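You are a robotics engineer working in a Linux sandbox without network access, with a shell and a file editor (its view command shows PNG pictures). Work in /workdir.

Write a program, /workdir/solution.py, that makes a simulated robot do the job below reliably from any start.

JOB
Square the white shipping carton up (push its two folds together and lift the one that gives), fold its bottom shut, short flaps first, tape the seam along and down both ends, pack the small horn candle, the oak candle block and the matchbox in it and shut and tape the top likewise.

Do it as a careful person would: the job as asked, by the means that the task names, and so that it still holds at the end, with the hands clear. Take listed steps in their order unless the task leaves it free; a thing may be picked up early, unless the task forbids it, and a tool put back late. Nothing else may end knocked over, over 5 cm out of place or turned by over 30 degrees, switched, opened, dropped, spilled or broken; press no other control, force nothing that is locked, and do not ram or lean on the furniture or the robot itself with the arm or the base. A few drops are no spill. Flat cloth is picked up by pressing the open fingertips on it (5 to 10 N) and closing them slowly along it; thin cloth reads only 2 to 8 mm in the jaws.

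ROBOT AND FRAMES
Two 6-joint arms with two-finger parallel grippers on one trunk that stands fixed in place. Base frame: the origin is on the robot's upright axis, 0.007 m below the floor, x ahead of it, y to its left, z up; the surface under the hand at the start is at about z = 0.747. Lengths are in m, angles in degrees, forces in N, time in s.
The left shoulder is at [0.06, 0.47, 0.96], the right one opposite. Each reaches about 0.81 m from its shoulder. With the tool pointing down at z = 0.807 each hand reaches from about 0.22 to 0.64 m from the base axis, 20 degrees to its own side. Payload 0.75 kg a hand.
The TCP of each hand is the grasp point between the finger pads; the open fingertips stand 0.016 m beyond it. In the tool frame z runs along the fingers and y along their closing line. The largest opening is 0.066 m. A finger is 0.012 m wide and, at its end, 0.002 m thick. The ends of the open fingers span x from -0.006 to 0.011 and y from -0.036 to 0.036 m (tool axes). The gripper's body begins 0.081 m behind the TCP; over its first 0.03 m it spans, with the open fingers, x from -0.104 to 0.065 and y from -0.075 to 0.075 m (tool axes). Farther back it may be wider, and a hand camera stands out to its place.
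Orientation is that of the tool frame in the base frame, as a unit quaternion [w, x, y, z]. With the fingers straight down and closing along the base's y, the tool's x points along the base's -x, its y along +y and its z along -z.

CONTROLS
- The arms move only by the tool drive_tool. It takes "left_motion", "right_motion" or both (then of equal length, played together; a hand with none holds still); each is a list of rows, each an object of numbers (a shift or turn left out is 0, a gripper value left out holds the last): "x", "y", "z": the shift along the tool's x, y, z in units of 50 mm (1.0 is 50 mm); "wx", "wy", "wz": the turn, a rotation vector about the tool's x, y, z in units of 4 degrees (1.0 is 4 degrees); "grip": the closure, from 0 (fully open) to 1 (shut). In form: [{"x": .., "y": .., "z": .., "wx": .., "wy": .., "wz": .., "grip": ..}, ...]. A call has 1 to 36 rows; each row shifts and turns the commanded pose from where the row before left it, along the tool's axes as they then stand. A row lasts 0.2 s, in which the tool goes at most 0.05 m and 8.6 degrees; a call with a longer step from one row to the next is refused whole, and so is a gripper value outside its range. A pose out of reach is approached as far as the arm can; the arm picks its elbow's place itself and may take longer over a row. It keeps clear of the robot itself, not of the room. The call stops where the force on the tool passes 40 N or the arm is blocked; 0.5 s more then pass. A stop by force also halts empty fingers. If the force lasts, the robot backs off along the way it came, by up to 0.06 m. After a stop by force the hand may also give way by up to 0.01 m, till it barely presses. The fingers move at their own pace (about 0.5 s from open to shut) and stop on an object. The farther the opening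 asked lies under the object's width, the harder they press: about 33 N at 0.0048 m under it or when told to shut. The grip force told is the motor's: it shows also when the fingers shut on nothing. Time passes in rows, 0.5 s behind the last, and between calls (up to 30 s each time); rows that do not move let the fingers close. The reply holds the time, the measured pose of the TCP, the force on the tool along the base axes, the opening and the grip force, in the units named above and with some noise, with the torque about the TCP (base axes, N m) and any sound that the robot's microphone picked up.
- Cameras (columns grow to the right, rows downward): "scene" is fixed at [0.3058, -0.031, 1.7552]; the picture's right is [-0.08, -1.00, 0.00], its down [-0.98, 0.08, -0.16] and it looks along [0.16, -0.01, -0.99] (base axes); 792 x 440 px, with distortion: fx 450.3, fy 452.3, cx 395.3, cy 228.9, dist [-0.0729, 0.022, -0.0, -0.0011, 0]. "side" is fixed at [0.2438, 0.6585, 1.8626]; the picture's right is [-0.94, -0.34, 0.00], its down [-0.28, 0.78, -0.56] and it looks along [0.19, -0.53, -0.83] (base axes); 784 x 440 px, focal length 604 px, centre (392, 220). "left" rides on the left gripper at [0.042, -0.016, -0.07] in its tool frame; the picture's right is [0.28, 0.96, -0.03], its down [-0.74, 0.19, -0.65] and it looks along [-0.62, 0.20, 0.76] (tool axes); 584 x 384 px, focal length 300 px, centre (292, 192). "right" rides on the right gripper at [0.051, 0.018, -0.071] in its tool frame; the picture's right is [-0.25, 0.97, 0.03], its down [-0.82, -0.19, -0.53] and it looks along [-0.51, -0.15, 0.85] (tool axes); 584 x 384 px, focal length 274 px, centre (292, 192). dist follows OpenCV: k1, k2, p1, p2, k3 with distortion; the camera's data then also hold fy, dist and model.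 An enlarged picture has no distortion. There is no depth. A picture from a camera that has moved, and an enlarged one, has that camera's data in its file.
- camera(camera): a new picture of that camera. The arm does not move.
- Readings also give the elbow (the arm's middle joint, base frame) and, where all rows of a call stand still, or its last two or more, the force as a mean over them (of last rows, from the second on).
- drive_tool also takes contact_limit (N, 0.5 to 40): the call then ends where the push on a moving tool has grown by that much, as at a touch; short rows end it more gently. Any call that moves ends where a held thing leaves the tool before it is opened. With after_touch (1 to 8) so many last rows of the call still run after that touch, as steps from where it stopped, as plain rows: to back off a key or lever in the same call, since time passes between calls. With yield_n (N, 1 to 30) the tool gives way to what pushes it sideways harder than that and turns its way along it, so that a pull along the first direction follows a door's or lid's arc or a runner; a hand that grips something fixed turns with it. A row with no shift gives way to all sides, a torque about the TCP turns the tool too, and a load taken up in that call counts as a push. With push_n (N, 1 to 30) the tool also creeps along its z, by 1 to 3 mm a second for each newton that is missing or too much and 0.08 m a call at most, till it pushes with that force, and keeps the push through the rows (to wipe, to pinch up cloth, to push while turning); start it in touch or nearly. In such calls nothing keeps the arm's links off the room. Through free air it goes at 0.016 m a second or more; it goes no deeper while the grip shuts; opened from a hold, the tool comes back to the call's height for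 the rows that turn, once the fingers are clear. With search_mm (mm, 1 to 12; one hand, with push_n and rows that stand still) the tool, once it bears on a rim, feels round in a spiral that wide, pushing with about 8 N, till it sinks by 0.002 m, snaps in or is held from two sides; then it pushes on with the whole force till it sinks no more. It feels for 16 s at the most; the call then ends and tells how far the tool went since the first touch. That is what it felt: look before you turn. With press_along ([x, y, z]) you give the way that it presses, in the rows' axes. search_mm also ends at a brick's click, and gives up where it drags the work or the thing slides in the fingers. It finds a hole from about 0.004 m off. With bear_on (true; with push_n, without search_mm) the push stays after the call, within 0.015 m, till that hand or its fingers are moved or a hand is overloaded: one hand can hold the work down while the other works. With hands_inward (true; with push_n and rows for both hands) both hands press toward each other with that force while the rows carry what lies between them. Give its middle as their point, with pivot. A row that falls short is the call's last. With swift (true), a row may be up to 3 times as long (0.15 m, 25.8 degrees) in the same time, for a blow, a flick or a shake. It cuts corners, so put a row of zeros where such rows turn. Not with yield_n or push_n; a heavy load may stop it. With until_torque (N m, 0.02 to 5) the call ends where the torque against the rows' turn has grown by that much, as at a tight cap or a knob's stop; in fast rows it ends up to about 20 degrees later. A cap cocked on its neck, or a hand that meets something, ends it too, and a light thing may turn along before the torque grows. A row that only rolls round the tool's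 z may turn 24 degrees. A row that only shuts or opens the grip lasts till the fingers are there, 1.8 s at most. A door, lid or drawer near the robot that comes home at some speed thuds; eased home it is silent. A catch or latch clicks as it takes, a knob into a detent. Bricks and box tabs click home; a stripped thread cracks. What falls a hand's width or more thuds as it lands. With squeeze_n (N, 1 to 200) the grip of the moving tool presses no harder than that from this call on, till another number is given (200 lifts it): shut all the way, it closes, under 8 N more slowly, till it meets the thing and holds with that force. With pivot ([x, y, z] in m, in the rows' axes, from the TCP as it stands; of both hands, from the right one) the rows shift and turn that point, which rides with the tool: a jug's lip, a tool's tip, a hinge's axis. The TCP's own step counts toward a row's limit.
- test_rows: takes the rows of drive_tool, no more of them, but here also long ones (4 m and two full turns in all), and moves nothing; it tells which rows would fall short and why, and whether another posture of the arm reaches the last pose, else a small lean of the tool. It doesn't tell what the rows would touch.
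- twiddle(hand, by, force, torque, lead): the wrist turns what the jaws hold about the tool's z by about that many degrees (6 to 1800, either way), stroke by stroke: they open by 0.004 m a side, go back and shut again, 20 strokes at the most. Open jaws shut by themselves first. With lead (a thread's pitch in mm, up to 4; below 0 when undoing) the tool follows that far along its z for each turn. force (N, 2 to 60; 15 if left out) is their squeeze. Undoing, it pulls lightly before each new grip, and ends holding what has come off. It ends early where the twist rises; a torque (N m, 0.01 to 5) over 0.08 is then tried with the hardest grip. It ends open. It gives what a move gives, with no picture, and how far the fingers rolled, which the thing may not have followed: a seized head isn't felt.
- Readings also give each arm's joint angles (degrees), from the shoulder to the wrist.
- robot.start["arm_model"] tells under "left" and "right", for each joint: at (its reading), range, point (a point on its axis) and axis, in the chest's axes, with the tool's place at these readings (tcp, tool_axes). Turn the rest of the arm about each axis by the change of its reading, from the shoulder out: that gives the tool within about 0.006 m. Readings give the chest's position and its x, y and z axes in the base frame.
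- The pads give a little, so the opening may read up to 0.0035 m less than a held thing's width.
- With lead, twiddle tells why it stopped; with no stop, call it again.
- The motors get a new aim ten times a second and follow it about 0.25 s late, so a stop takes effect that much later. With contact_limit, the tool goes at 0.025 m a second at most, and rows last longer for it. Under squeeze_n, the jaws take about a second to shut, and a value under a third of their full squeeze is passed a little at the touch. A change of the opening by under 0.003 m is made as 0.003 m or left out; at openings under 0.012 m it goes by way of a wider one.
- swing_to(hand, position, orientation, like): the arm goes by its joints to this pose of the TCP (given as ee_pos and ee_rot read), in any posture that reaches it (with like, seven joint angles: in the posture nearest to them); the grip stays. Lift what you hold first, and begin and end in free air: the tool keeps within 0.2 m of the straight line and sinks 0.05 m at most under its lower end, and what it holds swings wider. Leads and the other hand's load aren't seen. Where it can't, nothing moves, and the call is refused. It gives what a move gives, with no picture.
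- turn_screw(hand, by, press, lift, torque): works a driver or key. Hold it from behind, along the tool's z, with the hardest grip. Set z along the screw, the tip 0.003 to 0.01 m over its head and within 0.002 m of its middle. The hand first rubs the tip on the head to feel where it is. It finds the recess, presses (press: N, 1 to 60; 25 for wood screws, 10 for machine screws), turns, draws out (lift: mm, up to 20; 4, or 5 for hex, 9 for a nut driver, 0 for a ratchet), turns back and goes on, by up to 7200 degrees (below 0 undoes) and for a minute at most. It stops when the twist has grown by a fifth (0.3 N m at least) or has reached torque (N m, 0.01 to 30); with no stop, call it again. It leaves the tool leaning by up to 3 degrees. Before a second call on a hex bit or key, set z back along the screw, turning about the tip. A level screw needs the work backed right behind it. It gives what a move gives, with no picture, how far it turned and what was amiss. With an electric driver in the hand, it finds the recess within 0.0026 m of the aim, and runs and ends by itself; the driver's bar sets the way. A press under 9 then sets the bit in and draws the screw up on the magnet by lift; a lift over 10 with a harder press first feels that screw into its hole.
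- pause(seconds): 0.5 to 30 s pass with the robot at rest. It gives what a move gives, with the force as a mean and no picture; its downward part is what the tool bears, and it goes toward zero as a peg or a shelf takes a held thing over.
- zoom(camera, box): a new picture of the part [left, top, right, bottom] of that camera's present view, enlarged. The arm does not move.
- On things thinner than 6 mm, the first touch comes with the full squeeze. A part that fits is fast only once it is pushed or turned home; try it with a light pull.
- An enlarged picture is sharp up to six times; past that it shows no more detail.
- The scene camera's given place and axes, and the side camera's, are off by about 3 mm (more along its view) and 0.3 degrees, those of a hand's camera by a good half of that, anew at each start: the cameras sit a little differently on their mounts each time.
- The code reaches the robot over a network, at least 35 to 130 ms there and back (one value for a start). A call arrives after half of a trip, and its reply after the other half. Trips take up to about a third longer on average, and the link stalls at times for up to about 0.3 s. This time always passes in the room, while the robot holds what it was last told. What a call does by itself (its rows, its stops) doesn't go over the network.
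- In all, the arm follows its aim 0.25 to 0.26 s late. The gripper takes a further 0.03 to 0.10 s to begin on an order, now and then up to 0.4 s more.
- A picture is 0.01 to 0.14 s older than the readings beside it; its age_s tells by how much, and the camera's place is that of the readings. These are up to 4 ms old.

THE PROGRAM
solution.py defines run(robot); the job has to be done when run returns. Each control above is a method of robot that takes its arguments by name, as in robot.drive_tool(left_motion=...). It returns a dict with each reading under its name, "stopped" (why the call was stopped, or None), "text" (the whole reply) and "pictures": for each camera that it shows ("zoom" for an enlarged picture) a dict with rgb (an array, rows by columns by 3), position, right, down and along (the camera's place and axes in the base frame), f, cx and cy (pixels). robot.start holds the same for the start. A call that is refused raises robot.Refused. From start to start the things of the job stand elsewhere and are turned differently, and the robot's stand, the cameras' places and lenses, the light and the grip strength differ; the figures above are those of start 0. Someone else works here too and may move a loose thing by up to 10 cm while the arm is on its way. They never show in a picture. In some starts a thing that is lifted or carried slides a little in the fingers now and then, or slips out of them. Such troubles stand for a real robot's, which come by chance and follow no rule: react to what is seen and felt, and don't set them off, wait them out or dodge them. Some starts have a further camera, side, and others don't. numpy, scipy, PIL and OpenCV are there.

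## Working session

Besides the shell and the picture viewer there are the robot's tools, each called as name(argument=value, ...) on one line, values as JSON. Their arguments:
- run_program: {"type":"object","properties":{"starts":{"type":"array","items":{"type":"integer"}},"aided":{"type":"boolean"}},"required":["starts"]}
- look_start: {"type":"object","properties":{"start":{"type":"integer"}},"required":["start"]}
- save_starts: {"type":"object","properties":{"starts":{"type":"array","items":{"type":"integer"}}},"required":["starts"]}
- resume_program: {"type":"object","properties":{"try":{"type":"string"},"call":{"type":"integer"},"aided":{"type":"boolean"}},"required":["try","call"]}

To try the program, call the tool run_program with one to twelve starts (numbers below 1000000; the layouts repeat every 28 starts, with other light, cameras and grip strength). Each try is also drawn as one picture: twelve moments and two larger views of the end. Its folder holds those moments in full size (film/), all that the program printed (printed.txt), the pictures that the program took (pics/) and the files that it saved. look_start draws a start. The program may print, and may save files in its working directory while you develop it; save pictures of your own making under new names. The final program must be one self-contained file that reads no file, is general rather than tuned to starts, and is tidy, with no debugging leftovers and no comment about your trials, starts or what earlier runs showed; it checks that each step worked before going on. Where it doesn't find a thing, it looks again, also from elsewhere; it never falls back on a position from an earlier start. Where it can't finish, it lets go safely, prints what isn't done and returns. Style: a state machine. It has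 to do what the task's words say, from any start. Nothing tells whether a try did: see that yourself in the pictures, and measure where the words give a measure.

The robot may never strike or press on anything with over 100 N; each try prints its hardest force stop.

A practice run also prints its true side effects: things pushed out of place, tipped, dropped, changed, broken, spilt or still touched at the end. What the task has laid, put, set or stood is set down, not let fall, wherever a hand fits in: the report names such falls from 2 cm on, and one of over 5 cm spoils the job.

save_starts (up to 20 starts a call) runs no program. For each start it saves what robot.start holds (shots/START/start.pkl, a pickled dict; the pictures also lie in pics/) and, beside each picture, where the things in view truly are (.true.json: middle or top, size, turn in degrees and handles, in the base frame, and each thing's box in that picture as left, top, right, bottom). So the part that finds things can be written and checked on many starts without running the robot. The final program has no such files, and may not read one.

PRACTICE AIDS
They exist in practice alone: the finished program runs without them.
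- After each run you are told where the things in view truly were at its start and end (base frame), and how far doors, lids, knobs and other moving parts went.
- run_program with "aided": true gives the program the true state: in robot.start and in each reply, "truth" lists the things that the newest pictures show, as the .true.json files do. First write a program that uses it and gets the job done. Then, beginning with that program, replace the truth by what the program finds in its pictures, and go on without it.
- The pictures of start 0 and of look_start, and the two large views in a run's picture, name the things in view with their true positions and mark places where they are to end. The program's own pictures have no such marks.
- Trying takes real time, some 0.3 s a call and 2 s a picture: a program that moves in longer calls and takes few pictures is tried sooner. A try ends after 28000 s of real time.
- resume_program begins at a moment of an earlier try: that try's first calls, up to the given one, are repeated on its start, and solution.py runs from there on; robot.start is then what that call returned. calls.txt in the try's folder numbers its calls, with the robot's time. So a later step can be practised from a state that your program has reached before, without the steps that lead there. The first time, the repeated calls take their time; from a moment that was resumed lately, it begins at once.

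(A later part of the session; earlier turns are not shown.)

```bash
cd /workdir && ls && wc -l src/*.py && ls runs | tail -20 && cat exp/aid.txt
```

```text
__pycache__
exp
pics
runs
shots
solution.py
src
start0
tools
v
   116 src/00_head.py
   217 src/10_motion.py
   169 src/20_carton.py
   159 src/25_things.py
   395 src/30_vision.py
   250 src/40_body.py
   208 src/50_watch.py
   180 src/55_hands.py
   645 src/60_job.py
  2339 total
062_start180
062_start181
062_start183
062_start195
063_start180
064_start180
065_start178
065_start210
065_start212
065_start214
065_start215
065_start216
065_start217
066_start213
066_start218
066_start219
066_start220
066_start222
066_start226
066_start229
probe
```

```bash
cd /workdir && cat src/60_job.py
```

```text
# ---------------------------------------------------------------- the job

# Where the carton is worked on (x, y and yaws, the best first): with its ends, or its sides, toward the hands.
UPRIGHT = [(x, y, yaw) for yaw in (-85, -70, -55) for y in (-0.085, -0.1) for x in (0.375, 0.39, 0.405)]
CROSSWISE = [(x, y, -90) for y in (-0.045, -0.03, -0.06) for x in (0.385, 0.37, 0.4, 0.415)]
ASLANT = [(x, y, -40) for x in (0.405, 0.415, 0.425) for y in (-0.085, -0.07, -0.1)]
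AJAR = 53   # folded long flaps spring back to this angle
OPENING_OPTIONS = [(0, -0.015, 0.015)]   # how far from the middle of the folds
STANDING_OPTIONS = [(25, 30, 35, 40), (0, 12, -12, -24)]   # how steeply and how far askew the hand comes
# Where each thing goes in the carton (to the right, away from the robot), and how the hand rolls to get there.
BERTHS = {Horn: (-0.008, -0.04, -20), Block: (-0.015, 0.036, 20), Matchbox: (0.06, 0.038, 20)}
PACKING_LEANS = 25, 33, 20   # the hand's leans with which they can be put there, the best first
ATTEMPTS = {'clear': 14, 'align': 8, 'open_up': 8, 'flare': 7, 'pack': 7, 'tape': 6, 'recover': 9}   # at one stage of the job; 4 for the other states


class Job(Hands):
    """The states. Each does one step, looks whether it worked, and gives the next state."""

    def __init__(self, robot):
        super().__init__(robot)
        self.packed, self.taped, self.cleared = [], [], False
        self.attempts = Counter()

    def attempt(self, state):
        """Under this name the attempts at a state are counted."""
        return state.__name__, len(self.taped), len(self.packed)

    def tries(self, state):
        return self.attempts[self.attempt(state)]

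    def judge(self):
        """The state that the carton, as it was last seen, calls for."""
        carton = self.carton
        if len(self.things) + len(self.packed) <= len(GOODS):
            return self.take_stock
        if not self.cleared:
            return self.clear
        if abs(carton.R[2, 2]) < 0.9:
            return self.align if carton.corner < 15 or self.standing_merit(carton) < -3 else self.stand_up
        if carton.upper in self.taped:
            return self.turn_over if carton.upper == BOTTOM else self.finish
        if not self.taped and abs(carton.corner - 90) > 6:
            return self.square
        if self.taped and len(self.packed) < len(GOODS):
            return self.flare
        if carton.shut or self.upper_folds(LONG).min() > 40 and self.astray(ASLANT) < 0.035:
            return self.tape
        return self.fold_long if self.upper_folds(SHORT).min() > 80 else self.fold_short

    def recover(self):
        """After a mishap, frees the hands and looks how things stand."""
        self.failures[self.option] += 1
        self.option = None
        self.let_go()
        if self.ground:
            self.review()
        for kind in list(self.lost):
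            self.find(kind, self.lost[kind])
            del self.lost[kind]
        return self.judge()

    def review(self):
        """Looks at the carton; if it was being taped, also whether it stays shut and the tape is whole."""
        if not self.carton.shut or self.carton.upper in self.taped:
            return self.see_carton()
        self.see_carton(self.carton, self.carton.folded(LONG, AJAR))
        if self.carton.shut and self.see_tape(0.051 if self.tries(self.tape) < 3 else 0.035):
            self.taped.append(self.carton.upper)

    # -- making room

    def take_stock(self):
        for arm in self.arms:
            self.anchor(arm)
        self.look_round()
        for kind in (Gun,) + GOODS[::-1]:
            self.find(kind)
        self.ground.add(self.things.values())
        return self.clear

    def handiness(self, thing, leans=PACKING_LEANS[:1]):
        """The merit with which the left hand can take a thing squarely."""
        return self.choose(lambda *option: self.grasp_run(self.left, thing, *option), (thing.turns, leans), type(thing))[0]

    def clear(self):
        """Moves the goods that lie in the way, or awkwardly, to a plain place in front of the left arm."""
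        for kind in GOODS:
            thing = self.things[kind]
            if (self.handiness(thing) < 2 or (thing.balls[:, 1] - thing.balls[:, 3]).min() < 0.16
                    or box_gap(thing.balls, self.carton.boxes) < 0.07):
                self.park(kind)
                return self.clear
        self.cleared = True
        return self.align

    def park(self, kind):
        """One move toward that: the left hand takes it there, the right hands it over, or it is drawn nearer."""
        thing = self.things[kind]
        askews = sorted({0, *kind.play, *-vec(*kind.play)}, key=abs)
        turns = [turned + half + askew for askew in askews for half in (0, 180) for turned in kind.turns]
        options = turns, (25, 10, 40, 54), (0, 8, -8, 14, -14)

        def takers(pose):
            return (arm for arm in self.arms
                    if self.choose(lambda *option: self.grasp_run(arm, pose, *option), options, kind)[0] > 0)

        for arm in takers(thing):
            self.pick(arm, kind, *options)
            return self.put(arm, self.parking_place(arm, kind))
        for other in GOODS[:GOODS.index(kind)]:
            if other in self.things and norm(self.things[other].centre - thing.centre) < 0.2:
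                return self.park(other)

        def build(arm, *stance):
            centre, _, half = self.things[kind].box
            return self.dragging_run(arm, centre + Z * half[2] + np.linspace(ZERO, step, 3), turned, thing.width - 0.012, *stance)

        for turned, length, toward in itertools.product((0, 30, -30), (0.07, 0.1, 0.13), range(75, 300, 15)):
            step = heading(toward) * length
            poses = [thing.nudged(vec(*step, turned, 0) * t) for t in (0.3, 0.7, 1)]
            swept = np.vstack([pose.balls for pose in poses])
            if (min(ball_gap(swept, self.clutter(kind)), box_gap(swept, self.carton.boxes)) > 0
                    and self.choose(build, [self.arms] + DRAGGING_OPTIONS, kind)[0] > -3
                    and all(any(takers(pose)) for pose in poses[1:])):
                self.drag(build, self.arms, *DRAGGING_OPTIONS, kind=kind)
                return self.find(kind, poses[2].centre)
        raise Trouble('the %s is out of reach' % kind.name)

    def parking_place(self, arm, kind):
        if arm is self.left:
            region, best, leans = self.ground.plain & (PLAN[..., 0] > 0.4) & (PLAN[..., 1] > 0.25), vec(0.47, 0.55, 0), [25]
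        else:
            region, best, leans = self.ground.room > 0.05, vec(0.42, 0, 0), [25, 40]
        spots = PLAN[::7, ::7][region[::7, ::7]]
        apart = cdist(spots, level(self.clutter(kind)[:, :3])).min(axis=1)
        spots = spots[np.argsort(np.linalg.norm(spots - best, axis=1) - 10 * np.minimum(apart, 0.11))]
        for spot, yaw in itertools.product(spots[:150], (0, 25, -25, 50, -50, 180, 155, 205, 90, 65, 115, 270, 245, 295)):
            thing = kind(spot + Z * (self.table + 0.002), turn(Z, yaw), arm.grip.size)
            if self.merit(self.laying_run(arm, thing), kind) > 3 and self.handiness(thing, leans) > 4:
                return thing
        raise Trouble('there is no free place for the %s' % kind.name)

    def align(self):
        """Slides the flat carton to where both hands can open it and stand it up."""
        def handy(flat):
            opening = self.choose(lambda *option: self.opening_runs(flat, *option), OPENING_OPTIONS)[0]
            return opening > 1 and self.standing_merit(flat.opened(22).resting(self.table)) > 1

        def cost(flat):
            return (np.hypot(norm(level(flat.centre - vec(0.47, -0.12, 0))), 0.003 * wrap(bearing(flat.R[:, 0]) + 90))
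                    + 4 * max(0, 0.06 - box_gap(self.clutter(), flat.boxes)))

        flats = sorted((Carton.lying(vec(x, y, self.table + FLAT_HEIGHT), yaw, FLAT_CORNER) for x in (0.445, 0.465)
                        for y in np.arange(-0.18, 0, 0.015) for yaw in (-100, -90, -80)), key=cost)
        goal = next(filter(handy, flats), flats[0])
        there = np.abs(level(goal.corners() - self.carton.corners())[:2]).max() < 0.012
        if handy(self.carton) or there and self.tries(self.align) > 1:
            return self.open_up if self.carton.corner < 15 else self.stand_up

        def build(share, across, *stance):
            u, fold = unit(level(self.carton.R[:, 0])), level(self.carton.corners()[0])
            middle = fold + u * (LENGTH + WIDTH) / 2 + Z * (self.table + 0.01)
            turned, step = wrap(bearing(goal.R[:, 0]) - bearing(u)), level(goal.centre - middle)

            def track(offset):
                return [middle + step * t + turn(Z, turned * t) @ offset for t in np.linspace(0, share, 5)]

            corner = min((u * 0.15 * i + cross(Z, u) * across * k for i in (1, -1) for k in (1, -1)),
                         key=lambda offset: norm(track(offset)[2] - self.left.shoulder))
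            return {arm: self.dragging_run(arm, track(-corner * arm.sign), 0, 0.016, *stance)[arm] for arm in self.arms}

        self.drag(build, (1, 0.6, 0.3), (0.03, 0.1), *DRAGGING_OPTIONS)
        self.see_carton(goal, self.carton)
        return self.judge()

    def spot(self, carton, places):
        """The carton at the first of these places where it has room."""
        def room(placed_carton):
            feet = np.array([flap.hinge + flap.crease * k for flap in map(placed_carton.flap, LONG) for k in (-0.03, 0.03)])
            return min(0.015, self.ground.margin(feet).min(), box_gap(self.clutter(), placed_carton.boxes) - 0.01)

        return max((carton.stood(*place) for place in places), key=room)

    # -- squaring up

    def opening_runs(self, flat, aside):
        """The left hand stops the lower fold, the right pushes the other against it and lifts it."""
        u = unit(level(flat.R[:, 0]))
        stop = level(flat.corners()[0]) + Z * self.table + cross(Z, u) * aside
        lean = (24, 27, 31, 35)[self.tries(self.open_up) % 4]
        sole = norm(HEEL - TOE)
        hinge = stop + u * LENGTH + Z * sole * sin(10)

        def left(out=0.0, up=0.0, push=0, down=0):
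            return placed(stop - u * out + Z * (up + sole * sin(lean)), leaning(u, lean), 0.05, u * push - Z * down, TOE)

        def right(angle, out=0.0, up=0.0, push=0, down=0):
            fold = hinge + u * (WIDTH * cos(angle) + 0.0015) + Z * max(0, WIDTH * sin(angle) - 0.005)
            return placed(fold + u * out + Z * up, leaning(-u, np.clip(angle + 1, 10, 25)), 0.05, -u * push - Z * down, TOE)

        start = flat.corner
        pairs = [(left(0.012, 0.08), right(0, 0.012, 0.08)), (left(0.01, 0.012), right(0, 0.01, 0.012)),
                 (left(0.01, down=7), right(0, 0.01, down=7))]
        for angle, push in ((0, 0), (0, 6), (3.5, 12), (5, 16), (6.5, 17), (9.5, 16), (14, 13), (20, 11), (35, 9), (50, 5),
                            (70, 3), (55, 0), (40, 0), (28, 0), (18, 0)):
            push = min(push, 100 / max(start, 1))
            pairs.append((left(push=push, down=4), right(max(angle, start), push=push)))
        pairs += [(left(0.012), right(18, 0.012)), (left(0.012, 0.09), right(18, 0.012, 0.08))]
        return dict(zip(self.arms, map(list, zip(*pairs))))

    def open_up(self):
        entry = self.approach(lambda *option: self.opening_runs(self.carton, *option), *OPENING_OPTIONS)
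        self.hover(entry)
        runs = self.feel(part(entry, 2))
        self.move(part(runs, 0, 3), 0.015)
        self.move(part(runs, 3, 8), 0.006)
        self.move(part(runs, 8, 10), 0.03)
        if norm(self.left.point(TOE) - self.right.point(TOE)) < LENGTH + WIDTH - 0.004:
            self.move(part(runs, 10, 12), 0.06)
            self.wait(20)
            self.move(part(runs, 12), 0.06)
        else:
            self.move({arm: [way._replace(force=ZERO) for way in run[8::-1]] + entry[arm][1::-1]
                       for arm, run in runs.items()}, 0.05)
        self.see_carton(self.carton.opened(26), self.carton.opened(14), self.carton)
        return self.judge()

    def standing_merit(self, carton):
        return self.choose(lambda *option: self.standing_run(carton, *option), STANDING_OPTIONS)[0]

    def standing_run(self, carton, slope, skew):
        """The right hand takes the upper long bottom flap between its jaws, tips the carton up and lets it hang."""
        away = -unit(level(carton.R[:, 2]))
        u = cross(away, Z)
        far_edge = level(carton.centre + away * (HALF_WALL + FLAP)) + Z * self.table

        def hold(pose, bend, steep, opening):
            flap = pose.flap(2, BOTTOM)
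            R = frame(-flap.along(-steep), x=pose.R[:, 0]) @ turn(Y, -skew)
            return placed(flap.point(0.04, -bend) + flap.crease * ((pose.centre - flap.hinge) @ flap.crease), R, opening, at=PAD)

        bend = -carton.flap(2, BOTTOM).angle
        gap = slope - bend
        run = [hold(carton.moved(turn(u, -gap * t), far_edge), bend + gap * t, slope - gap * t,
                    min(OPEN, 0.016 + 0.075 * abs(sin(gap * (1 - 2 * t))))) for t in np.linspace(0, 0.5, 4)]
        ahead = backed(run[0], 0, -away * 0.05)
        goal = self.standing_place(carton)
        lifted, over = backed(run[-1], 0, Z * 0.06 + away * 0.02), hold(goal, 0, 0, 0)
        return {self.right: [backed(ahead, 0, Z * 0.05), ahead] + run
                + [backed(blend(lifted, over, t), 0, Z * min(0.035, t / 10)) for t in np.linspace(0, 1, 6)]
                + [backed(hold(goal, 10, 10, 0), 0, -Y * 0.04)]}

    def standing_place(self, carton):
        return self.spot(Carton(ZERO, frame(Z, x=-Y), carton.corner, carton.folds).resting(self.table), UPRIGHT)

    def stand_up(self):
        arm = self.right
        runs = self.approach(lambda *option: self.standing_run(self.carton, *option), *STANDING_OPTIONS)
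        self.descend(part(runs, 0, 6), 0.05)
        self.pinch(arm)
        self.move(part(runs, 6, -1), 0.08)
        self.carton = hanging = self.standing_place(self.carton).moved(np.eye(3), ZERO, Z * 0.035)
        arm.busy, flap = True, hanging.flap(2)
        guesses = [hanging.moved(turn(flap.crease, bend), flap.hinge).folded([2], -bend).opened(hanging.corner + wider)
                   for bend in (3, 13) for wider in (-4, 8)]
        views = self.look_at(hanging.centre, 0.36, 30)
        seen = best_fit(fit_carton(views, guess, 0.02, aloft=True) for guess in guesses).shape
        goal = self.standing_place(seen)
        Q = goal.R @ seen.R.T

        def plumb(nearer):
            down = arm.way._replace(p=goal.centre - Y * nearer + Q @ (arm.way.p - seen.centre), R=Q @ arm.way.R)
            return {arm: [backed(down, 0, Z * 0.02), down]}

        nearer, = self.choose(plumb, [np.arange(0, 0.08, 0.015)])[1]
        self.move(plumb(nearer), 0.03)
        arm.busy = False
        self.leave(0.03, arm)
        self.see_carton(goal.moved(np.eye(3), ZERO, -Y * nearer))
        return self.judge()

    def pinch(self, *arms):
< truncated lines 285-346 >
...eturn {arm: [backed(way, 0.08), backed(way, 0.05), way]
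                    + [swung(way._replace(opening=0), self.carton.centre, Z, turned * t, step * t + Z * 0.004 * (t < 1))
                       for t in np.linspace(0, 1, 7)]}

        runs = self.approach(build, self.arms[::-1], (1, -1), (1, -1), (0, 12, -12, 24))
        self.descend(part(runs, 0, 3))
        self.pinch(*runs)
        self.move(part(runs, 3))
        self.leave(0.03, *runs)
        self.see_carton(goal)

    # -- flaps

    def upper_folds(self, walls):
        return self.carton.folds[self.carton.upper, list(walls)]

    def fold_short(self):
        """Pushes both short flaps far in and holds them there, so that they spring back to level."""
        self.bring(CROSSWISE)

        def run(arm):
            flap = self.carton.facing(-Y * arm.sign, SHORT)
            away = flap.crease * np.sign(flap.crease[0])

            def way(angle, push=0, up=0.0):
                lean, radius = np.interp(angle, (-20, 60, 90), (50, 22, 8)), np.interp(angle, (30, 90), (0.055, 0.035))
                R = frame(-Z * cos(lean) - flap.out * sin(lean) + away * sin(np.interp(angle, (60, 90), (0, 8))), x=-away)
                normal = flap.normal(angle)
                return placed(flap.point(radius, angle) + normal * 0.004 + Z * up, R, 0, -normal * push)

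            return ([way(min(flap.angle, 70) - 18, up=0.04), way(min(flap.angle, 85) - 15), way(flap.angle)]
                    + [way(angle, np.interp(angle, (30, 90), (4, 7))) for angle in np.linspace(flap.angle + 10, 145, 8)]
                    + [way(120), way(100), way(70), way(70, up=0.09)])

        runs = self.approach(lambda: {arm: run(arm) for arm in self.arms})
        self.descend(part(runs, 0, -4), 0.05)
        self.wait(20)
        self.move(part(runs, -4), 0.07)
        self.see_carton(self.carton.folded(SHORT, 88))
        return self.judge()

    def folding_run(self, arm, aside):
        flap = self.carton.facing(-Y * arm.sign, LONG)
        toward = turn(Z, aside) @ -flap.out

        def way(angle, push=0, back=0.0, up=0.0):
            normal = flap.normal(angle)
            point = flap.point(0.06, angle) - self.carton.lengthwise(X) * 0.02 + normal * 0.003 - toward * back + Z * up
            return placed(point, leaning(toward, np.interp(angle, (-20, 10), (70, 60))), 0, -normal * push, HEEL)

        return ([way(flap.angle, 0, 0.04, 0.05), way(flap.angle, 0, 0.02, 0.005), way(flap.angle)]
                + [way(angle, 5) for angle in np.linspace(flap.angle + 5, 90, 8)] + [way(90, 10)]
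                + [way(70), way(50), way(35), way(35, 0, 0.03, 0.03)])

    def fold_long(self):
        """Folds both long flaps shut and holds them, so that they spring back only part of the way."""
        self.bring(ASLANT)
        runs = self.approach(lambda *asides: {arm: self.folding_run(arm, aside) for arm, aside in zip(self.arms, asides)},
                             (28, 38), (-20, 20))
        self.descend(part(runs, 0, -4), 0.04)
        self.wait(15)
        self.move(part(runs, -4), 0.07)
        self.see_carton(self.carton.folded(LONG, AJAR))
        return self.judge()

    def flare(self):
        """Bends the top flaps outward, to make room for the hand."""
        for walls, station in ((LONG, None), (SHORT, CROSSWISE)):
            if self.upper_folds(walls).max() < -12:
                continue
            if station:
                self.bring(station)

            def run(arm, nearer, lean):
                flap = self.carton.facing(-Y * arm.sign, walls)
                away = flap.crease * np.sign(flap.crease[0])

                def way(angle, tilt, opening=0.0, radius=0.052):
                    return placed(flap.point(radius, angle) - away * nearer, turn(flap.crease, tilt) @ leaning(away, lean),
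                                  opening, at=PAD)

                first = way(flap.angle, -12, 0.05, 0.07)
                return ([backed(first, 0.065), backed(first, 0.035), first, way(min(flap.angle, 5), -12, 0.05)]
                        + [way(angle, angle) for angle in (-12, -30, -45, -35, -22)])

            runs = self.approach(lambda *option: {arm: run(arm, *option) for arm in self.arms},
                                 (0, 0.03, 0.06) if walls is LONG else (0, 0.025), (0, 12, 24))
            self.descend(part(runs, 0, 4))
            self.pinch(*self.arms)
            self.move(part(runs, 4, -2))
            self.wait(4)
            self.move(part(runs, -2))
            self.leave(0.025, *self.arms)
            self.see_carton(self.carton.folded(walls, -21))
            return self.flare
        self.bring(CROSSWISE)
        return self.pack

    def turning_runs(self, pitch, dip, x, yaw):
        """The right hand sways the carton aside on its flaps, and the left pinches the long one that juts out.

        It rolls the carton over, sets its far end down and lets it swivel in the jaws till it stands.
        """
        carton = self.carton
        u = carton.lengthwise(X)
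        a = cross(Z, u)
        edge = level(carton.facing(a, LONG, TOP).point(0.055)) - u * 0.088 - a * 0.009 + Z * (self.table + 0.018)
        R = leaning(u, 90 - pitch)
        press = placed(carton.lid + a * 0.05, leaning(a, 20), 0.06, -Z * 18, HEEL)
        swayed = press._replace(p=press.p - a * 0.028 - Z * 0.004, force=press.force - a * 3)
        run = [placed(edge - u * back + Z * up, R, 0.02, u * push)
               for back, up, push in ((0.05, 0.07, 0), (0.04, 0.012, 0), (0.036, 0, 0), (0.036, 0, 0), (0, 0, 2))]
        middle = R.T @ (level(carton.centre) + Z * (self.table + 0.09) - edge) + TIP
        run.append(placed(edge + Z * 0.05, R, 0))
        place = vec(x, -0.04, 0)
        for t in np.linspace(0.125, 1, 8):
            R = leaning(heading(bearing(u) * (1 - t) + yaw * t), 90 - pitch * (1 - t)) @ turn(Z, -180 * t)
            run.append(placed(level(carton.centre) * (1 - t) + place * t + Z * (self.table + 0.17 + 0.08 * t * (1 - t)), R, 0, at=middle))
        u, a = heading(yaw), heading(yaw + 90)
        foot = place + Z * self.table - a * 0.077 + u * 0.114
        run += [placed(foot + turn(a, pitch * (1 - t)) @ (Z * 0.163 - u * 0.202), leaning(u, 90 - dip * t) @ turn(Z, 180), 0)
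                for t in np.linspace(0, 1, 5)]
        return {self.right: [backed(press, 0, Z * 0.06), backed(press, 0, Z * 0.015), press, swayed,
                             swayed._replace(force=swayed.force - u * 3)], self.left: run}

    def turn_over(self):
        left, right = self.arms
        runs = self.approach(self.turning_runs, (30, 36, 42, 47), (28, 20), (0.42, 0.44), (-20, -12))
        self.descend(part(runs, 0, 5), 0.03)
        self.pinch(left)
        self.move({right: [right.shifted(), backed(right.way, 0.06, Z * 0.03)], left: left.shifted()})
        self.retire(right)
        self.move({left: runs[left][5]}, 0.06)
        self.move({left: runs[left][6:-5]}, spin=25)
        self.move({left: runs[left][-5:]}, 0.05)
        self.pinch(left)
        u, carton = unit(level(left.way.R[:, 2])), self.carton
        centre = left.point() + u * 0.088 + cross(Z, u) * 0.077
        goal = carton.moved(turn(carton.R[:, 0], 180), carton.centre).stood(*centre[:2], bearing(u))
        self.carton, left.busy = goal, True

        def steadying(farther, end, lean):
            way = placed(goal.facing(-Y, LONG).point(0.05, 0) + u * farther, leaning(u * end, lean * -end), 0.05, at=PAD)
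            return {right: [backed(way, 0.09), backed(way, 0.05), way], left: [left.way] * 3}

        runs = {right: self.easiest(steadying, (0.06, 0.03), (1, -1), (0, -12, 12, -24))[right]}
        self.reach(runs)
        self.descend(runs)
        self.jaws(0, right, squeeze_n=200)
        self.jaws(0.014, left)
        self.move({left: [left.shifted(Z * 0.025 - u * 0.03), left.shifted(Z * 0.08 - u * 0.04)]}, 0.06)
        left.busy = False
        self.leave(0.03, right)
        self.see_carton(goal)
        return self.judge()

    # -- packing

    def packing_run(self, kind):
        grip = self.left.grip
        along, across, roll = BERTHS[kind]
        u = self.carton.lengthwise(-Y)
        lean = np.degrees(np.arccos(-grip.R[2, 2]))
        floor = level(self.carton.centre) + Z * (self.table + 0.008)
        berth = placed(floor + u * along + cross(Z, u) * across + Z * abs(sin(roll)) * grip.width / 2,
                       turn(u, roll) @ leaning(u, lean), at=grip.centre)
        aside = -u * (along + 0.03)
        steps = Z * 0.19 + aside, Z * 0.08 + aside * 0.2, Z * 0.035, ZERO, turn(u, roll) @ Z * 0.04 - u * 0.006, Z * 0.19 + aside
        return {self.left: [backed(berth, 0, step) for step in steps]}

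    def pack(self):
        arm = self.left
        for kind in GOODS:
            if kind in self.packed:
                continue
            if self.handiness(self.things[kind], PACKING_LEANS) < -3:
                self.park(kind)
                return self.pack
            self.pick(arm, kind, kind.turns, PACKING_LEANS)
            self.see_carton()
            runs = self.packing_run(kind)
            self.reach(runs)
            self.descend(part(runs, 0, 4), 0.05)
            self.check_grip(arm)
            self.release(arm)
            self.packed.append(kind)
            del self.things[kind]
            self.move(part(runs, 4), 0.08)
            return self.pack
        self.see_carton()
        return self.fold_short

    # -- taping

    def rolling(self, x, z, tilt, force=ZERO):
        """The way point with the roller so many mm beyond and above the lid's middle, and the gun so tilted."""
        u, grip = self.carton.lengthwise(X), self.right.grip
        gun = frame(cross(u, Z), x=-Z * cos(tilt) - u * sin(tilt))
        return placed(self.carton.lid + (u * x + Z * z) / 1000, gun @ grip.R.T, 0, force, grip.at(Gun.roller + Z * 29))

    def stroke(self, via, *track):
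        """The roller comes by way of `via`, is pressed on, rolls along the track and is lifted."""
        side = 0 if track[0][1] > 0 else np.sign(track[0][0])
        force = -6.8 * side * self.carton.lengthwise(X) if side else -14 * Z
        off = vec(13 * side, 0 if side else 12, 0)
        return [self.rolling(*via), self.rolling(*track[0] + off), self.rolling(*track[0]),
                *(self.rolling(*point, force) for point in track), self.rolling(*track[-1] + off)]

    def outward_run(self, steep, tilt):
        """Up the far wall and along the far part of the seam. Tilted so, the gun does not pry the jaws open."""
        depth = 46 if self.taped else 55
        return {self.right: self.stroke((150, 60, steep - 12), (126, -depth, steep), (126, -8, steep))
                + self.stroke((132, 24, steep - 10), (103, 12, tilt + 4), (35, 12, tilt))}

    def homeward_run(self, steep, tilt, depth):
        """Along the rest of the seam, down the near wall and back up to its edge, and off over the blade."""
        first = 24 if self.tries(self.tape) % 2 else 40
        return {self.right: self.stroke((50, 32, tilt), (55, 12, tilt), (-106, 12, tilt))
                + self.stroke((-140, 24, steep + 20), *((-126, z, steep) for z in (-first, -depth, -7)))
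                + [self.rolling(-165, 0, -50), self.rolling(-160, 70, -45), self.rolling(-120, 110, -45)]}

    def pressing_run(self, along, across, opening, aside, lean):
        """The left hand holds the lid down."""
        u = self.carton.lengthwise(X)
        way = placed(self.carton.lid + u * along + cross(Z, u) * across, leaning(heading(bearing(u) - aside), lean), opening, at=HEEL)
        return {self.left: [backed(way, 0, Z * 0.08), backed(way, 0, Z * 0.035),
                            backed(way, 0, Z * 0.015)._replace(force=-Z * 12), way._replace(force=-Z * 20)]}

    def lay(self, *strokes):
        """Rolls each stroke, again and harder till the tape is heard to come off the roll."""
        arm = self.right
        for stroke in strokes:
            self.move({arm: stroke[:2]}, 0.08)
            self.settle(arm)
            for harder in 0.85 + 0.15 * min(self.tries(self.tape), 3) + vec(0, 0.25, 0.5):
                self.move({arm: [way._replace(force=way.force * harder) for way in stroke[1:]]}, 0.04)
                self.check_grip(arm)
                if 'rip' in self.heard:
                    break
            else:
                raise Trouble('the tape does not take')

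    def tape(self):
        """Lays one strip over the carton from the far wall to the near one."""
        left, right = self.arms
        from_wall = max(0, bearing(self.things[Gun].R[:, 0]) - 42)
        self.pick(right, Gun, sorted((0, 5, -5, 10, -10), key=lambda turned: abs(turned + from_wall)), [Gun.lean])
        outward = self.choose(self.outward_run, [(48, 44, 40, 35, 28), (0, -6, 6, 12)])[1]
        self.reach({right: [self.rolling(70, 100, 25)] + self.outward_run(*outward)[right]})
        self.see_gun(right)
        self.descend(self.approach(self.pressing_run, [-0.04], [0], [OPEN], (12, 22, 0, 30), (42, 34, 50)), 0.04)
        left.busy = True
        self.carton = self.carton.folded(range(4), 90)
        run = self.outward_run(*outward)[right]
        self.lay(run[:6], run[6:])

        self.move({left: [left.shifted(), left.shifted(Z * 0.025), left.shifted(Z * 0.04 - self.carton.lengthwise(X) * 0.03)]}, 0.05)
        runs = self.easiest(self.pressing_run, [-0.02], [0.056], [0.03], (90, 78, 66, 55), (55, 65))
        self.reach(runs)
        self.move(runs, 0.06)
        run = self.easiest(self.homeward_run, (-74, -70, -66, -62, -56), (-14, -20, -26, -32), (58, 48))[right]
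        self.wring(right, run)
        self.lay(run[:6], run[6:-3])
        self.move({right: run[-3:]}, 0.08)

        self.move({left: [left.shifted(), backed(left.way, 0.05, Z * 0.04)]})
        left.busy = False
        self.put_back(right)
        self.review()
        return self.judge()

    def finish(self):
        for arm in self.arms:
            self.retire(arm)
        print('The carton is packed, shut and taped.')

    def give_up(self):
        with suppress(Trouble):
            self.let_go()
        for arm in self.arms:
            with suppress(Trouble):
                self.retire(arm)
        steps = ([('shutting and taping the bottom', BOTTOM in self.taped)]
                 + [('packing the ' + kind.name, kind in self.packed) for kind in GOODS]
                 + [('shutting and taping the top', TOP in self.taped)])
        print('Not done:', ', '.join(step for step, done in steps if not done) or 'taking the hands clear')


def run(robot):
    job = Job(robot)
    state = job.take_stock
    while state:
        job.attempts[job.attempt(state)] += 1
        if job.tries(state) > ATTEMPTS.get(state.__name__, 4):
            state = job.give_up
        try:
            state = state()
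        except (Trouble, robot.Refused) as trouble:
            print('%s: %s' % (state.__name__, trouble))
            state = job.recover if state != job.give_up else None
```

```bash
cd /workdir && sed -n 283,350p src/60_job.py
```

```text
    def pinch(self, *arms):
        self.jaws(0, *arms, squeeze_n=200)
        if not all(0.001 < arm.width < 0.007 for arm in arms):
            raise Trouble('the flap is not in the jaws')

    def square(self):
        """Each hand pinches a short flap, and both swing the walls well past square and back."""
        goal = self.spot(self.carton.opened(90), CROSSWISE)

        def build(lean):
            start = np.r_[self.carton.centre[:2], bearing(self.carton.R[:, 0]), self.carton.corner, 0, lean]
            aloft = vec(0.31, -0.09, -90, 158, 0.05, 0)
            end = np.r_[goal.centre[:2], bearing(goal.R[:, 0]), 90, 0, 0]

            def ways(pose, higher=0.0, steeper=0, opening=0.0):
                x, y, yaw, corner, up, tilt = pose
                carton = self.carton.stood(x, y, yaw).opened(corner)
                return [placed(carton.flap(2 - arm.sign).point(0.052, 0) + Z * (up + higher),
                               leaning(heading(yaw + corner), tilt + steeper), opening, at=PAD) for arm in self.arms]

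            pairs = [ways(start, 0.07, 12, 0.028), ways(start, 0.046, 8, 0.028), ways(start, 0, 0, 0.028)]
            pairs += [ways(start + (aloft - start) * t, 0.05 * t * (1 - t)) for t in np.linspace(0, 1, 7)]
            pairs += [ways(aloft + (end - aloft) * t, 0.02 * t) for t in (0.33, 0.67, 1)] + [ways(end)]
            return dict(zip(self.arms, map(list, zip(*pairs))))

        runs = self.approach(build, (0, 4, 8, 12))
        self.descend(part(runs, 0, 3))
        self.pinch(*self.arms)
        self.move(part(runs, 3, -4))
        self.wait(4)
        self.move(part(runs, -4), 0.08)
        self.leave(0.05, *self.arms)
        self.see_carton(goal.opened(88))
        return self.judge()

    def leave(self, opening, *arms):
        """Opens the jaws and draws them off the flaps."""
        self.jaws(opening, *arms)
        ways = {}
        for arm in arms:
            way = backed(arm.way, 0.055)
            sideways = cross(way.p - arm.shoulder, Z)
            ways[arm] = max((swung(way, way.p, sideways, lean) for lean in (0, 5, 10, 15)),
                            key=lambda option: min(arm.plan([option])[0], 3))
        self.move(ways, 0.1)

    # -- moving the standing carton

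    def astray(self, station):
        return np.abs(self.spot(self.carton, station).corners() - self.carton.corners()).max()

    def bring(self, station):
        """Takes the carton by a long flap and swings it round to its place."""
        if self.astray(station) < 0.016:
            return
        goal = self.spot(self.carton, station)

        def build(arm, side, end, lean):
            flap = self.carton.facing(-(X + Y) * side, LONG)
            R = frame(-flap.along(np.clip(flap.angle, -25, 25)), x=flap.crease * end) @ turn(Y, -lean)
            way = placed(flap.point(0.052), R, 0.03 + 0.0006 * max(0, flap.angle - 25), at=PAD)
            turned, step = wrap(bearing(goal.R[:, 0]) - bearing(self.carton.R[:, 0])), level(goal.centre - self.carton.centre)
            return {arm: [backed(way, 0.08), backed(way, 0.05), way]
                    + [swung(way._replace(opening=0), self.carton.centre, Z, turned * t, step * t + Z * 0.004 * (t < 1))
                       for t in np.linspace(0, 1, 7)]}

        runs = self.approach(build, self.arms[::-1], (1, -1), (1, -1), (0, 12, -12, 24))
```

```bash
cd /workdir && cat src/00_head.py src/10_motion.py
```

```text
"""Sets a shipping carton up, tapes its bottom, packs it and tapes its top."""
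import itertools
from collections import Counter, namedtuple
from contextlib import suppress
from functools import cached_property, lru_cache

import cv2
import numpy as np
from scipy.interpolate import CubicSpline
from scipy.spatial.distance import cdist
from scipy.spatial.transform import Rotation

X, Y, Z = np.eye(3)
ZERO = np.zeros(3)


class Trouble(Exception):
    """A step did not work."""


# ---------------------------------------------------------------- geometry

def vec(*values):
    return np.array(values, float)


def norm(v):
    return float(np.sqrt(np.dot(v, v)))


def unit(v):
    return v / norm(v)


def cos(degrees):
    return np.cos(np.radians(degrees))


def sin(degrees):
    return np.sin(np.radians(degrees))


def cross(a, b):
    return vec(a[1] * b[2] - a[2] * b[1], a[2] * b[0] - a[0] * b[2], a[0] * b[1] - a[1] * b[0])


def heading(degrees):
    return vec(cos(degrees), sin(degrees), 0)


def bearing(v):
    return float(np.degrees(np.arctan2(v[1], v[0])))


def wrap(degrees, period=360):
    return (degrees + period / 2) % period - period / 2


def exp_rot(v):
    return cv2.Rodrigues(np.asarray(v, float))[0]


def log_rot(R):
    return Rotation.from_matrix(R).as_rotvec()


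def turn(axis, degrees):
    return exp_rot(unit(axis) * np.radians(degrees))


def angle_between(R1, R2):
    return float(np.degrees(np.arccos(np.clip((np.sum(R1 * R2) - 1) / 2, -1, 1))))


def frame(z, x=None, y=None):
    """Axes with the given z, and x or y as near as can be to the given one."""
    z = unit(z)
    x = unit(cross(y, z)) if x is None else unit(x - z * (x @ z))
    return np.column_stack([x, cross(z, x), z])


def leaning(toward, lean):
    """Axes of a hand that points down and `lean` degrees toward that side, its bulky back up."""
    return frame(toward * sin(lean) - Z * cos(lean), y=cross(Z, toward))


def level(v):
    return v * (X + Y)


Box = namedtuple('Box', 'centre R half')


def box_distance(points, boxes):
    """How far each point lies outside the nearest box."""
    centres, axes, halves = (np.array(part) for part in zip(*boxes))
    local = np.einsum('pbi,bij->pbj', points[:, None] - centres, axes)
    beyond = np.abs(local) - halves
    return (np.linalg.norm(np.maximum(beyond, 0), axis=2) + np.minimum(beyond.max(axis=2), 0)).min(axis=1)


def shadowed(points, rays, boxes):
    """Whether the ray from each point meets a box."""
    centres, axes, halves = (np.array(part) for part in zip(*boxes))
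    local = np.einsum('pbi,bij->pbj', points[:, None] - centres, axes)
    way = np.einsum('pi,bij->pbj', rays, axes) + 1e-12
    enter, leave = -local / way - halves / np.abs(way), -local / way + halves / np.abs(way)
    return np.any(np.maximum(enter.max(axis=2), 0) < leave.min(axis=2), axis=1)


def ball_gap(a, b):
    return float((cdist(a[:, :3], b[:, :3]) - a[:, 3:] - b[:, 3]).min())


def box_gap(balls, boxes):
    return float((box_distance(balls[:, :3], boxes) - balls[:, 3]).min()) if boxes else 1.0

# ---------------------------------------------------------------- the arms

UPPER_ARM, FOREARM, HAND_LENGTH, ELBOW_CRANK = 0.3059, 0.3, 0.1997, np.radians(11.25)
TRUNK_LEAN = 0.5
JOINT_LIMITS = np.radians([[-170, 170], [-100, 67], [22, 174], [-170, 170], [-101, 122], [-171, 171]])
EASY_RANGE = np.radians([[-165, 165], [-95, 64], [38, 170], [-165, 165], [-98, 119], [-166, 166]])
STIFFNESS = vec(82, 230, 280, 60, 120, 33)                     # N m per radian
SAG = np.radians([0, 0.15, 0.19, 0.8, 0.45, 1.0])              # per N m of the arm's weight
DEAD_BAND = np.radians([0.23, 0.03, 0.24, 0.12, 0.07, 0.26])   # what friction holds back
LOAD_BAND = np.radians([0, 0.092, 0.05, 0.04, 0.04, 0.1])      # and per N m on the joint
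OPEN = 0.066
TIP = vec(0.004, 0, 0.016)
# How far the joints' zeros, the shoulder's place and lean and the hand camera's place may be off.
ARM_ERRORS = np.r_[np.radians([0.8, 0.8, 0.8, 3, 1.2, 2.5]), [0.003] * 3, np.radians([0.3, 0.3]), [0.002] * 3]
# Which of an arm's balls belong together.
FINGER_PARTS = [slice(14, 24), slice(24, 34)]
ARM_PARTS = [slice(0, 7), slice(7, 14), slice(34, 48), slice(48, 53), slice(53, 58)]
RAIL_CORNERS = np.array(list(itertools.product((-0.025, 0.017), (-0.075, 0.075), (-0.098, -0.072), [0.002])))
WRIST_MOTOR = np.array([(-0.025, y, 0.013, 0.033) for y in (-0.018, 0.018)])

# A pose of the TCP, with the jaws' opening and the force to press with at the point `at`.
Way = namedtuple('Way', 'p R opening force at', defaults=(None, ZERO, TIP))


def placed(point, R, opening=None, force=ZERO, at=TIP):
    """The way point that brings the point `at` of the tool to `point`."""
    return Way(point - R @ at, R, opening, force, at)


def swung(way, pivot, axis, degrees, step=ZERO):
    Q = turn(axis, degrees)
    return way._replace(p=pivot + Q @ (way.p - pivot) + step, R=Q @ way.R)


def backed(way, distance, step=ZERO):
    """The way point drawn back along the fingers, pressing on nothing."""
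    return way._replace(p=way.p - way.R[:, 2] * distance + step, force=ZERO)


def ease(q):
    """How many degrees the joints stay from their limits, from a stretched elbow and from a straight wrist."""
    return float(np.degrees(min(np.minimum(q - EASY_RANGE[:, 0], EASY_RANGE[:, 1] - q).min(), abs(q[4]) - 0.17)))


def rot_y(a):
    c, s = np.cos(a), np.sin(a)
    return np.array([[c, 0, s], [0, 1, 0], [-s, 0, c]])


def rot_z(a):
    c, s = np.cos(a), np.sin(a)
    return np.array([[c, -s, 0], [s, c, 0], [0, 0, 1]])


@lru_cache(maxsize=64)
def hand_balls(opening):
    """Balls (x, y, z, radius in the tool frame) that fill the gripper."""
    finger = [(5, 1, 12, 5), (4, 4, 1, 8), (-4, 7, -14, 9), (8, 7, -14, 9), (-12, 10, -30, 11), (9, 10, -30, 11),
              (-19, 12, -45, 12), (15, 12, -45, 12), (-12, 14, -62, 12), (8, 14, -62, 12)]
    balls = [(x, side * (y + 500 * opening), z, r) for side in (-1, 1) for x, y, z, r in finger]
    balls += [(x, y, -85, 15) for x in (-12, 4) for y in (-63, -42, 42, 63)]
    balls += [(x, y, -85, 15) for x in (-22, 15) for y in (-20, 0, 20)]
    balls += [(x, y, z, 18) for x, z in ((-78, -118), (-97, -110)) for y in (-11, 11)]
    balls += [(-55, 0, -120, 15), (53, -16, -80, 14), (53, 16, -80, 14), (-10, 0, -115, 32), (0, 0, -155, 36),
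              (0, 0, -200, 40)]
    return np.array(balls) / 1000


class Arm:
    """Kinematics of one arm, as its motors read it and as the cameras find it."""

    def __init__(self, name):
        self.name = name
        self.sign = -1 if name == 'left' else 1
        self.shoulder = vec(0.06, -0.47 * self.sign, 0.96)
        self.error = np.zeros(len(ARM_ERRORS))
        self.bias = np.zeros(6)
        self.direction = np.zeros(6)
        self.grip = None    # the thing that it carries, in the tool frame
        self.busy = False   # it must stay where it is
        self.read = self.q = self.command = self.way = None
        self.width = self.squeeze = 0.0
        self.force = self.torque = ZERO

    @property
    def error(self):
        return self._error

    @error.setter
    def error(self, values):
        self._error = values
        self.offsets, self.shift, lean, self.eye_error = np.split(values, [6, 9, 11])
        self.lean = exp_rot(np.r_[lean, 0]) @ turn(Y, TRUNK_LEAN)

    def chain(self, q):
        """TCP, tool axes, joint points and joint axes of the ideal arm."""
        s = self.sign
        base = rot_z(s * q[0])
        elbow = self.shoulder + base @ rot_y(q[1] + ELBOW_CRANK)[:, 2] * UPPER_ARM
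        fore = base @ rot_y(q[1] + q[2])
        wrist = elbow + fore[:, 2] * FOREARM
        rolled = fore @ rot_z(s * q[3])
        R = rolled @ rot_y(q[4]) @ rot_z(s * q[5])
        points = np.array([self.shoulder, self.shoulder, elbow, wrist, wrist, wrist])
        axes = np.array([Z * s, base[:, 1], base[:, 1], fore[:, 2] * s, rolled[:, 1], R[:, 2] * s])
        return wrist + R[:, 2] * HAND_LENGTH, R, points, axes

    def true_pose(self, q):
        p, R = self.chain(q + self.offsets)[:2]
        return self.shoulder + self.shift + self.lean @ (p - self.shoulder), self.lean @ R

    def pose(self):
        return self.true_pose(self.read)

    def point(self, at=TIP):
        p, R = self.pose()
        return p + R @ at

    def postures(self, way):
        """The joint readings that give a true pose: with the wrist bent down, and with it bent up."""
        s = self.sign
        R = self.lean.T @ way.R
        w = self.lean.T @ (way.p - self.shoulder - self.shift) - R[:, 2] * HAND_LENGTH
        d = norm(w)
        if not 0.1 < d < UPPER_ARM + FOREARM:
            return []
        waist = np.arctan2(w[1], w[0])
        lift = (np.arctan2(np.hypot(w[0], w[1]), w[2]) - ELBOW_CRANK
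                - np.arccos((UPPER_ARM ** 2 + d * d - FOREARM ** 2) / (2 * UPPER_ARM * d)))
        bend = np.pi + ELBOW_CRANK - np.arccos(
            (UPPER_ARM ** 2 + FOREARM ** 2 - d * d) / (2 * UPPER_ARM * FOREARM))
        M = (rot_z(waist) @ rot_y(lift + bend)).T @ R
        pitch = np.arccos(np.clip(M[2, 2], -1, 1))
        both = [vec(s * waist, lift, bend, s * np.arctan2(k * M[1, 2], k * M[0, 2]), k * pitch,
                    s * np.arctan2(k * M[2, 1], -k * M[2, 0])) - self.offsets for k in (1, -1)]
        return [q for q in both if np.all(q > JOINT_LIMITS[:, 0]) and np.all(q < JOINT_LIMITS[:, 1])]

    def solve(self, way, near):
        return min(self.postures(way), key=lambda q: abs(q[3] - near[3]), default=None)

    def plan(self, ways):
        """The ease of a run of way points and its postures, with the wrist bent down where that is easy."""
        plans = [(-90, [])]
        for q in self.postures(ways[0]):
            path = [q]
            for way in ways[1:]:
                q = self.solve(way, q)
                if q is None:
                    break
                path.append(q)
            else:
                whirl = np.degrees(np.abs(np.diff(path, axis=0)[:, 3::2]).max(initial=0))
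                plans.append((min(*map(ease, path), 65 - whirl), path))
        return max(plans, key=lambda plan: min(plan[0], 6))

    def balls(self, q, opening=None):
        """Balls that fill the arm, and last what it holds, in the base frame."""
        p, R, points, _ = self.chain(q + self.offsets)
        local = hand_balls(self.width if opening is None else opening)
        if self.grip is not None:
            local = np.vstack([local, self.grip.balls])
        t = np.linspace(0, 0.85, 7)[:, None]
        links = points[2] + np.vstack([(points[0] - points[2]) * t[::-1], (points[3] - points[2]) * t])
        centres = (np.vstack([links, p + local[:, :3] @ R.T]) - self.shoulder) @ self.lean.T
        return np.c_[centres + self.shoulder + self.shift, np.r_[np.full(14, 0.04), local[:, 3]]]

    def ideal_hand(self, q):
        """Balls that fill the gripper to its corners and the wrist's motor, where the robot takes them to be."""
        p, R, points, axes = self.chain(q)
        local = np.vstack([hand_balls(OPEN), RAIL_CORNERS])
        motor = points[3] + WRIST_MOTOR[:, :3] @ frame(R[:, 2], y=axes[4]).T
        return np.c_[np.vstack([p + local[:, :3] @ R.T, motor]), np.r_[local[:, 3], WRIST_MOTOR[:, 3]]]

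    def give(self, q, force, at):
        """How far the soft joints lag behind their command under weight and force."""
        p, R, points, axes = self.chain(q)

        def torque(point, f):
            return np.sum(axes * np.cross(point - points, f), axis=1)

        elbow, wrist = points[2], points[3]
        weight = (torque(self.shoulder * 0.35 + elbow * 0.65, -7.85 * Z) * vec(1, 1, 0, 0, 0, 0)
                  + torque(elbow * 0.4 + wrist * 0.6, -6.87 * Z) * vec(1, 1, 1, 0, 0, 0)
                  + torque(wrist + R @ vec(-0.01, 0, 0.085), -7.85 * Z))
        outer = torque(p + R @ at, -force)
        if self.grip is not None:
            outer += torque(p + R @ self.grip.at(self.grip.balance), -Z * self.grip.weight)
        friction = (DEAD_BAND + LOAD_BAND * np.abs(weight + outer)) * self.direction
        return SAG * weight + outer / STIFFNESS - friction

    def aim(self, q, force, at):
        """The pose to command so that the joints come to rest at q."""
        self.direction = np.clip(self.direction + (q - self.q) / np.radians(0.12), -1, 1)
        self.q = q
        return self.chain(q - self.give(q, force, at) - self.bias)[:2]

    def take(self, reply):
        self.read = np.radians(np.delete(reply[self.name + '_joint angles'], 2))
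        w, x, y, z = reply[self.name + '_ee_rot']
        self.read_pose = vec(*reply[self.name + '_ee_pos']), Rotation.from_quat([x, y, z, w]).as_matrix()
        p, R, points, axes = self.chain(self.read)
        jacobian = np.cross(axes, p - points).T
        self.read = self.read + jacobian.T @ np.linalg.solve(
            jacobian @ jacobian.T + 0.01 * np.eye(3), self.read_pose[0] - p)
        self.width = reply[self.name + '_width']
        self.squeeze = reply[self.name + '_gripper_force']
        self.force = vec(*reply[self.name + '_ft_force'])
        self.torque = vec(*reply[self.name + '_ft_torque'])

    def stand(self):
        """Plan on from where the arm really is."""
        self.q = self.read
        self.way = Way(*self.pose())

    def shifted(self, step=ZERO, opening=None, force=ZERO):
        return Way(self.way.p + step, self.way.R, opening, force, self.way.at)
```

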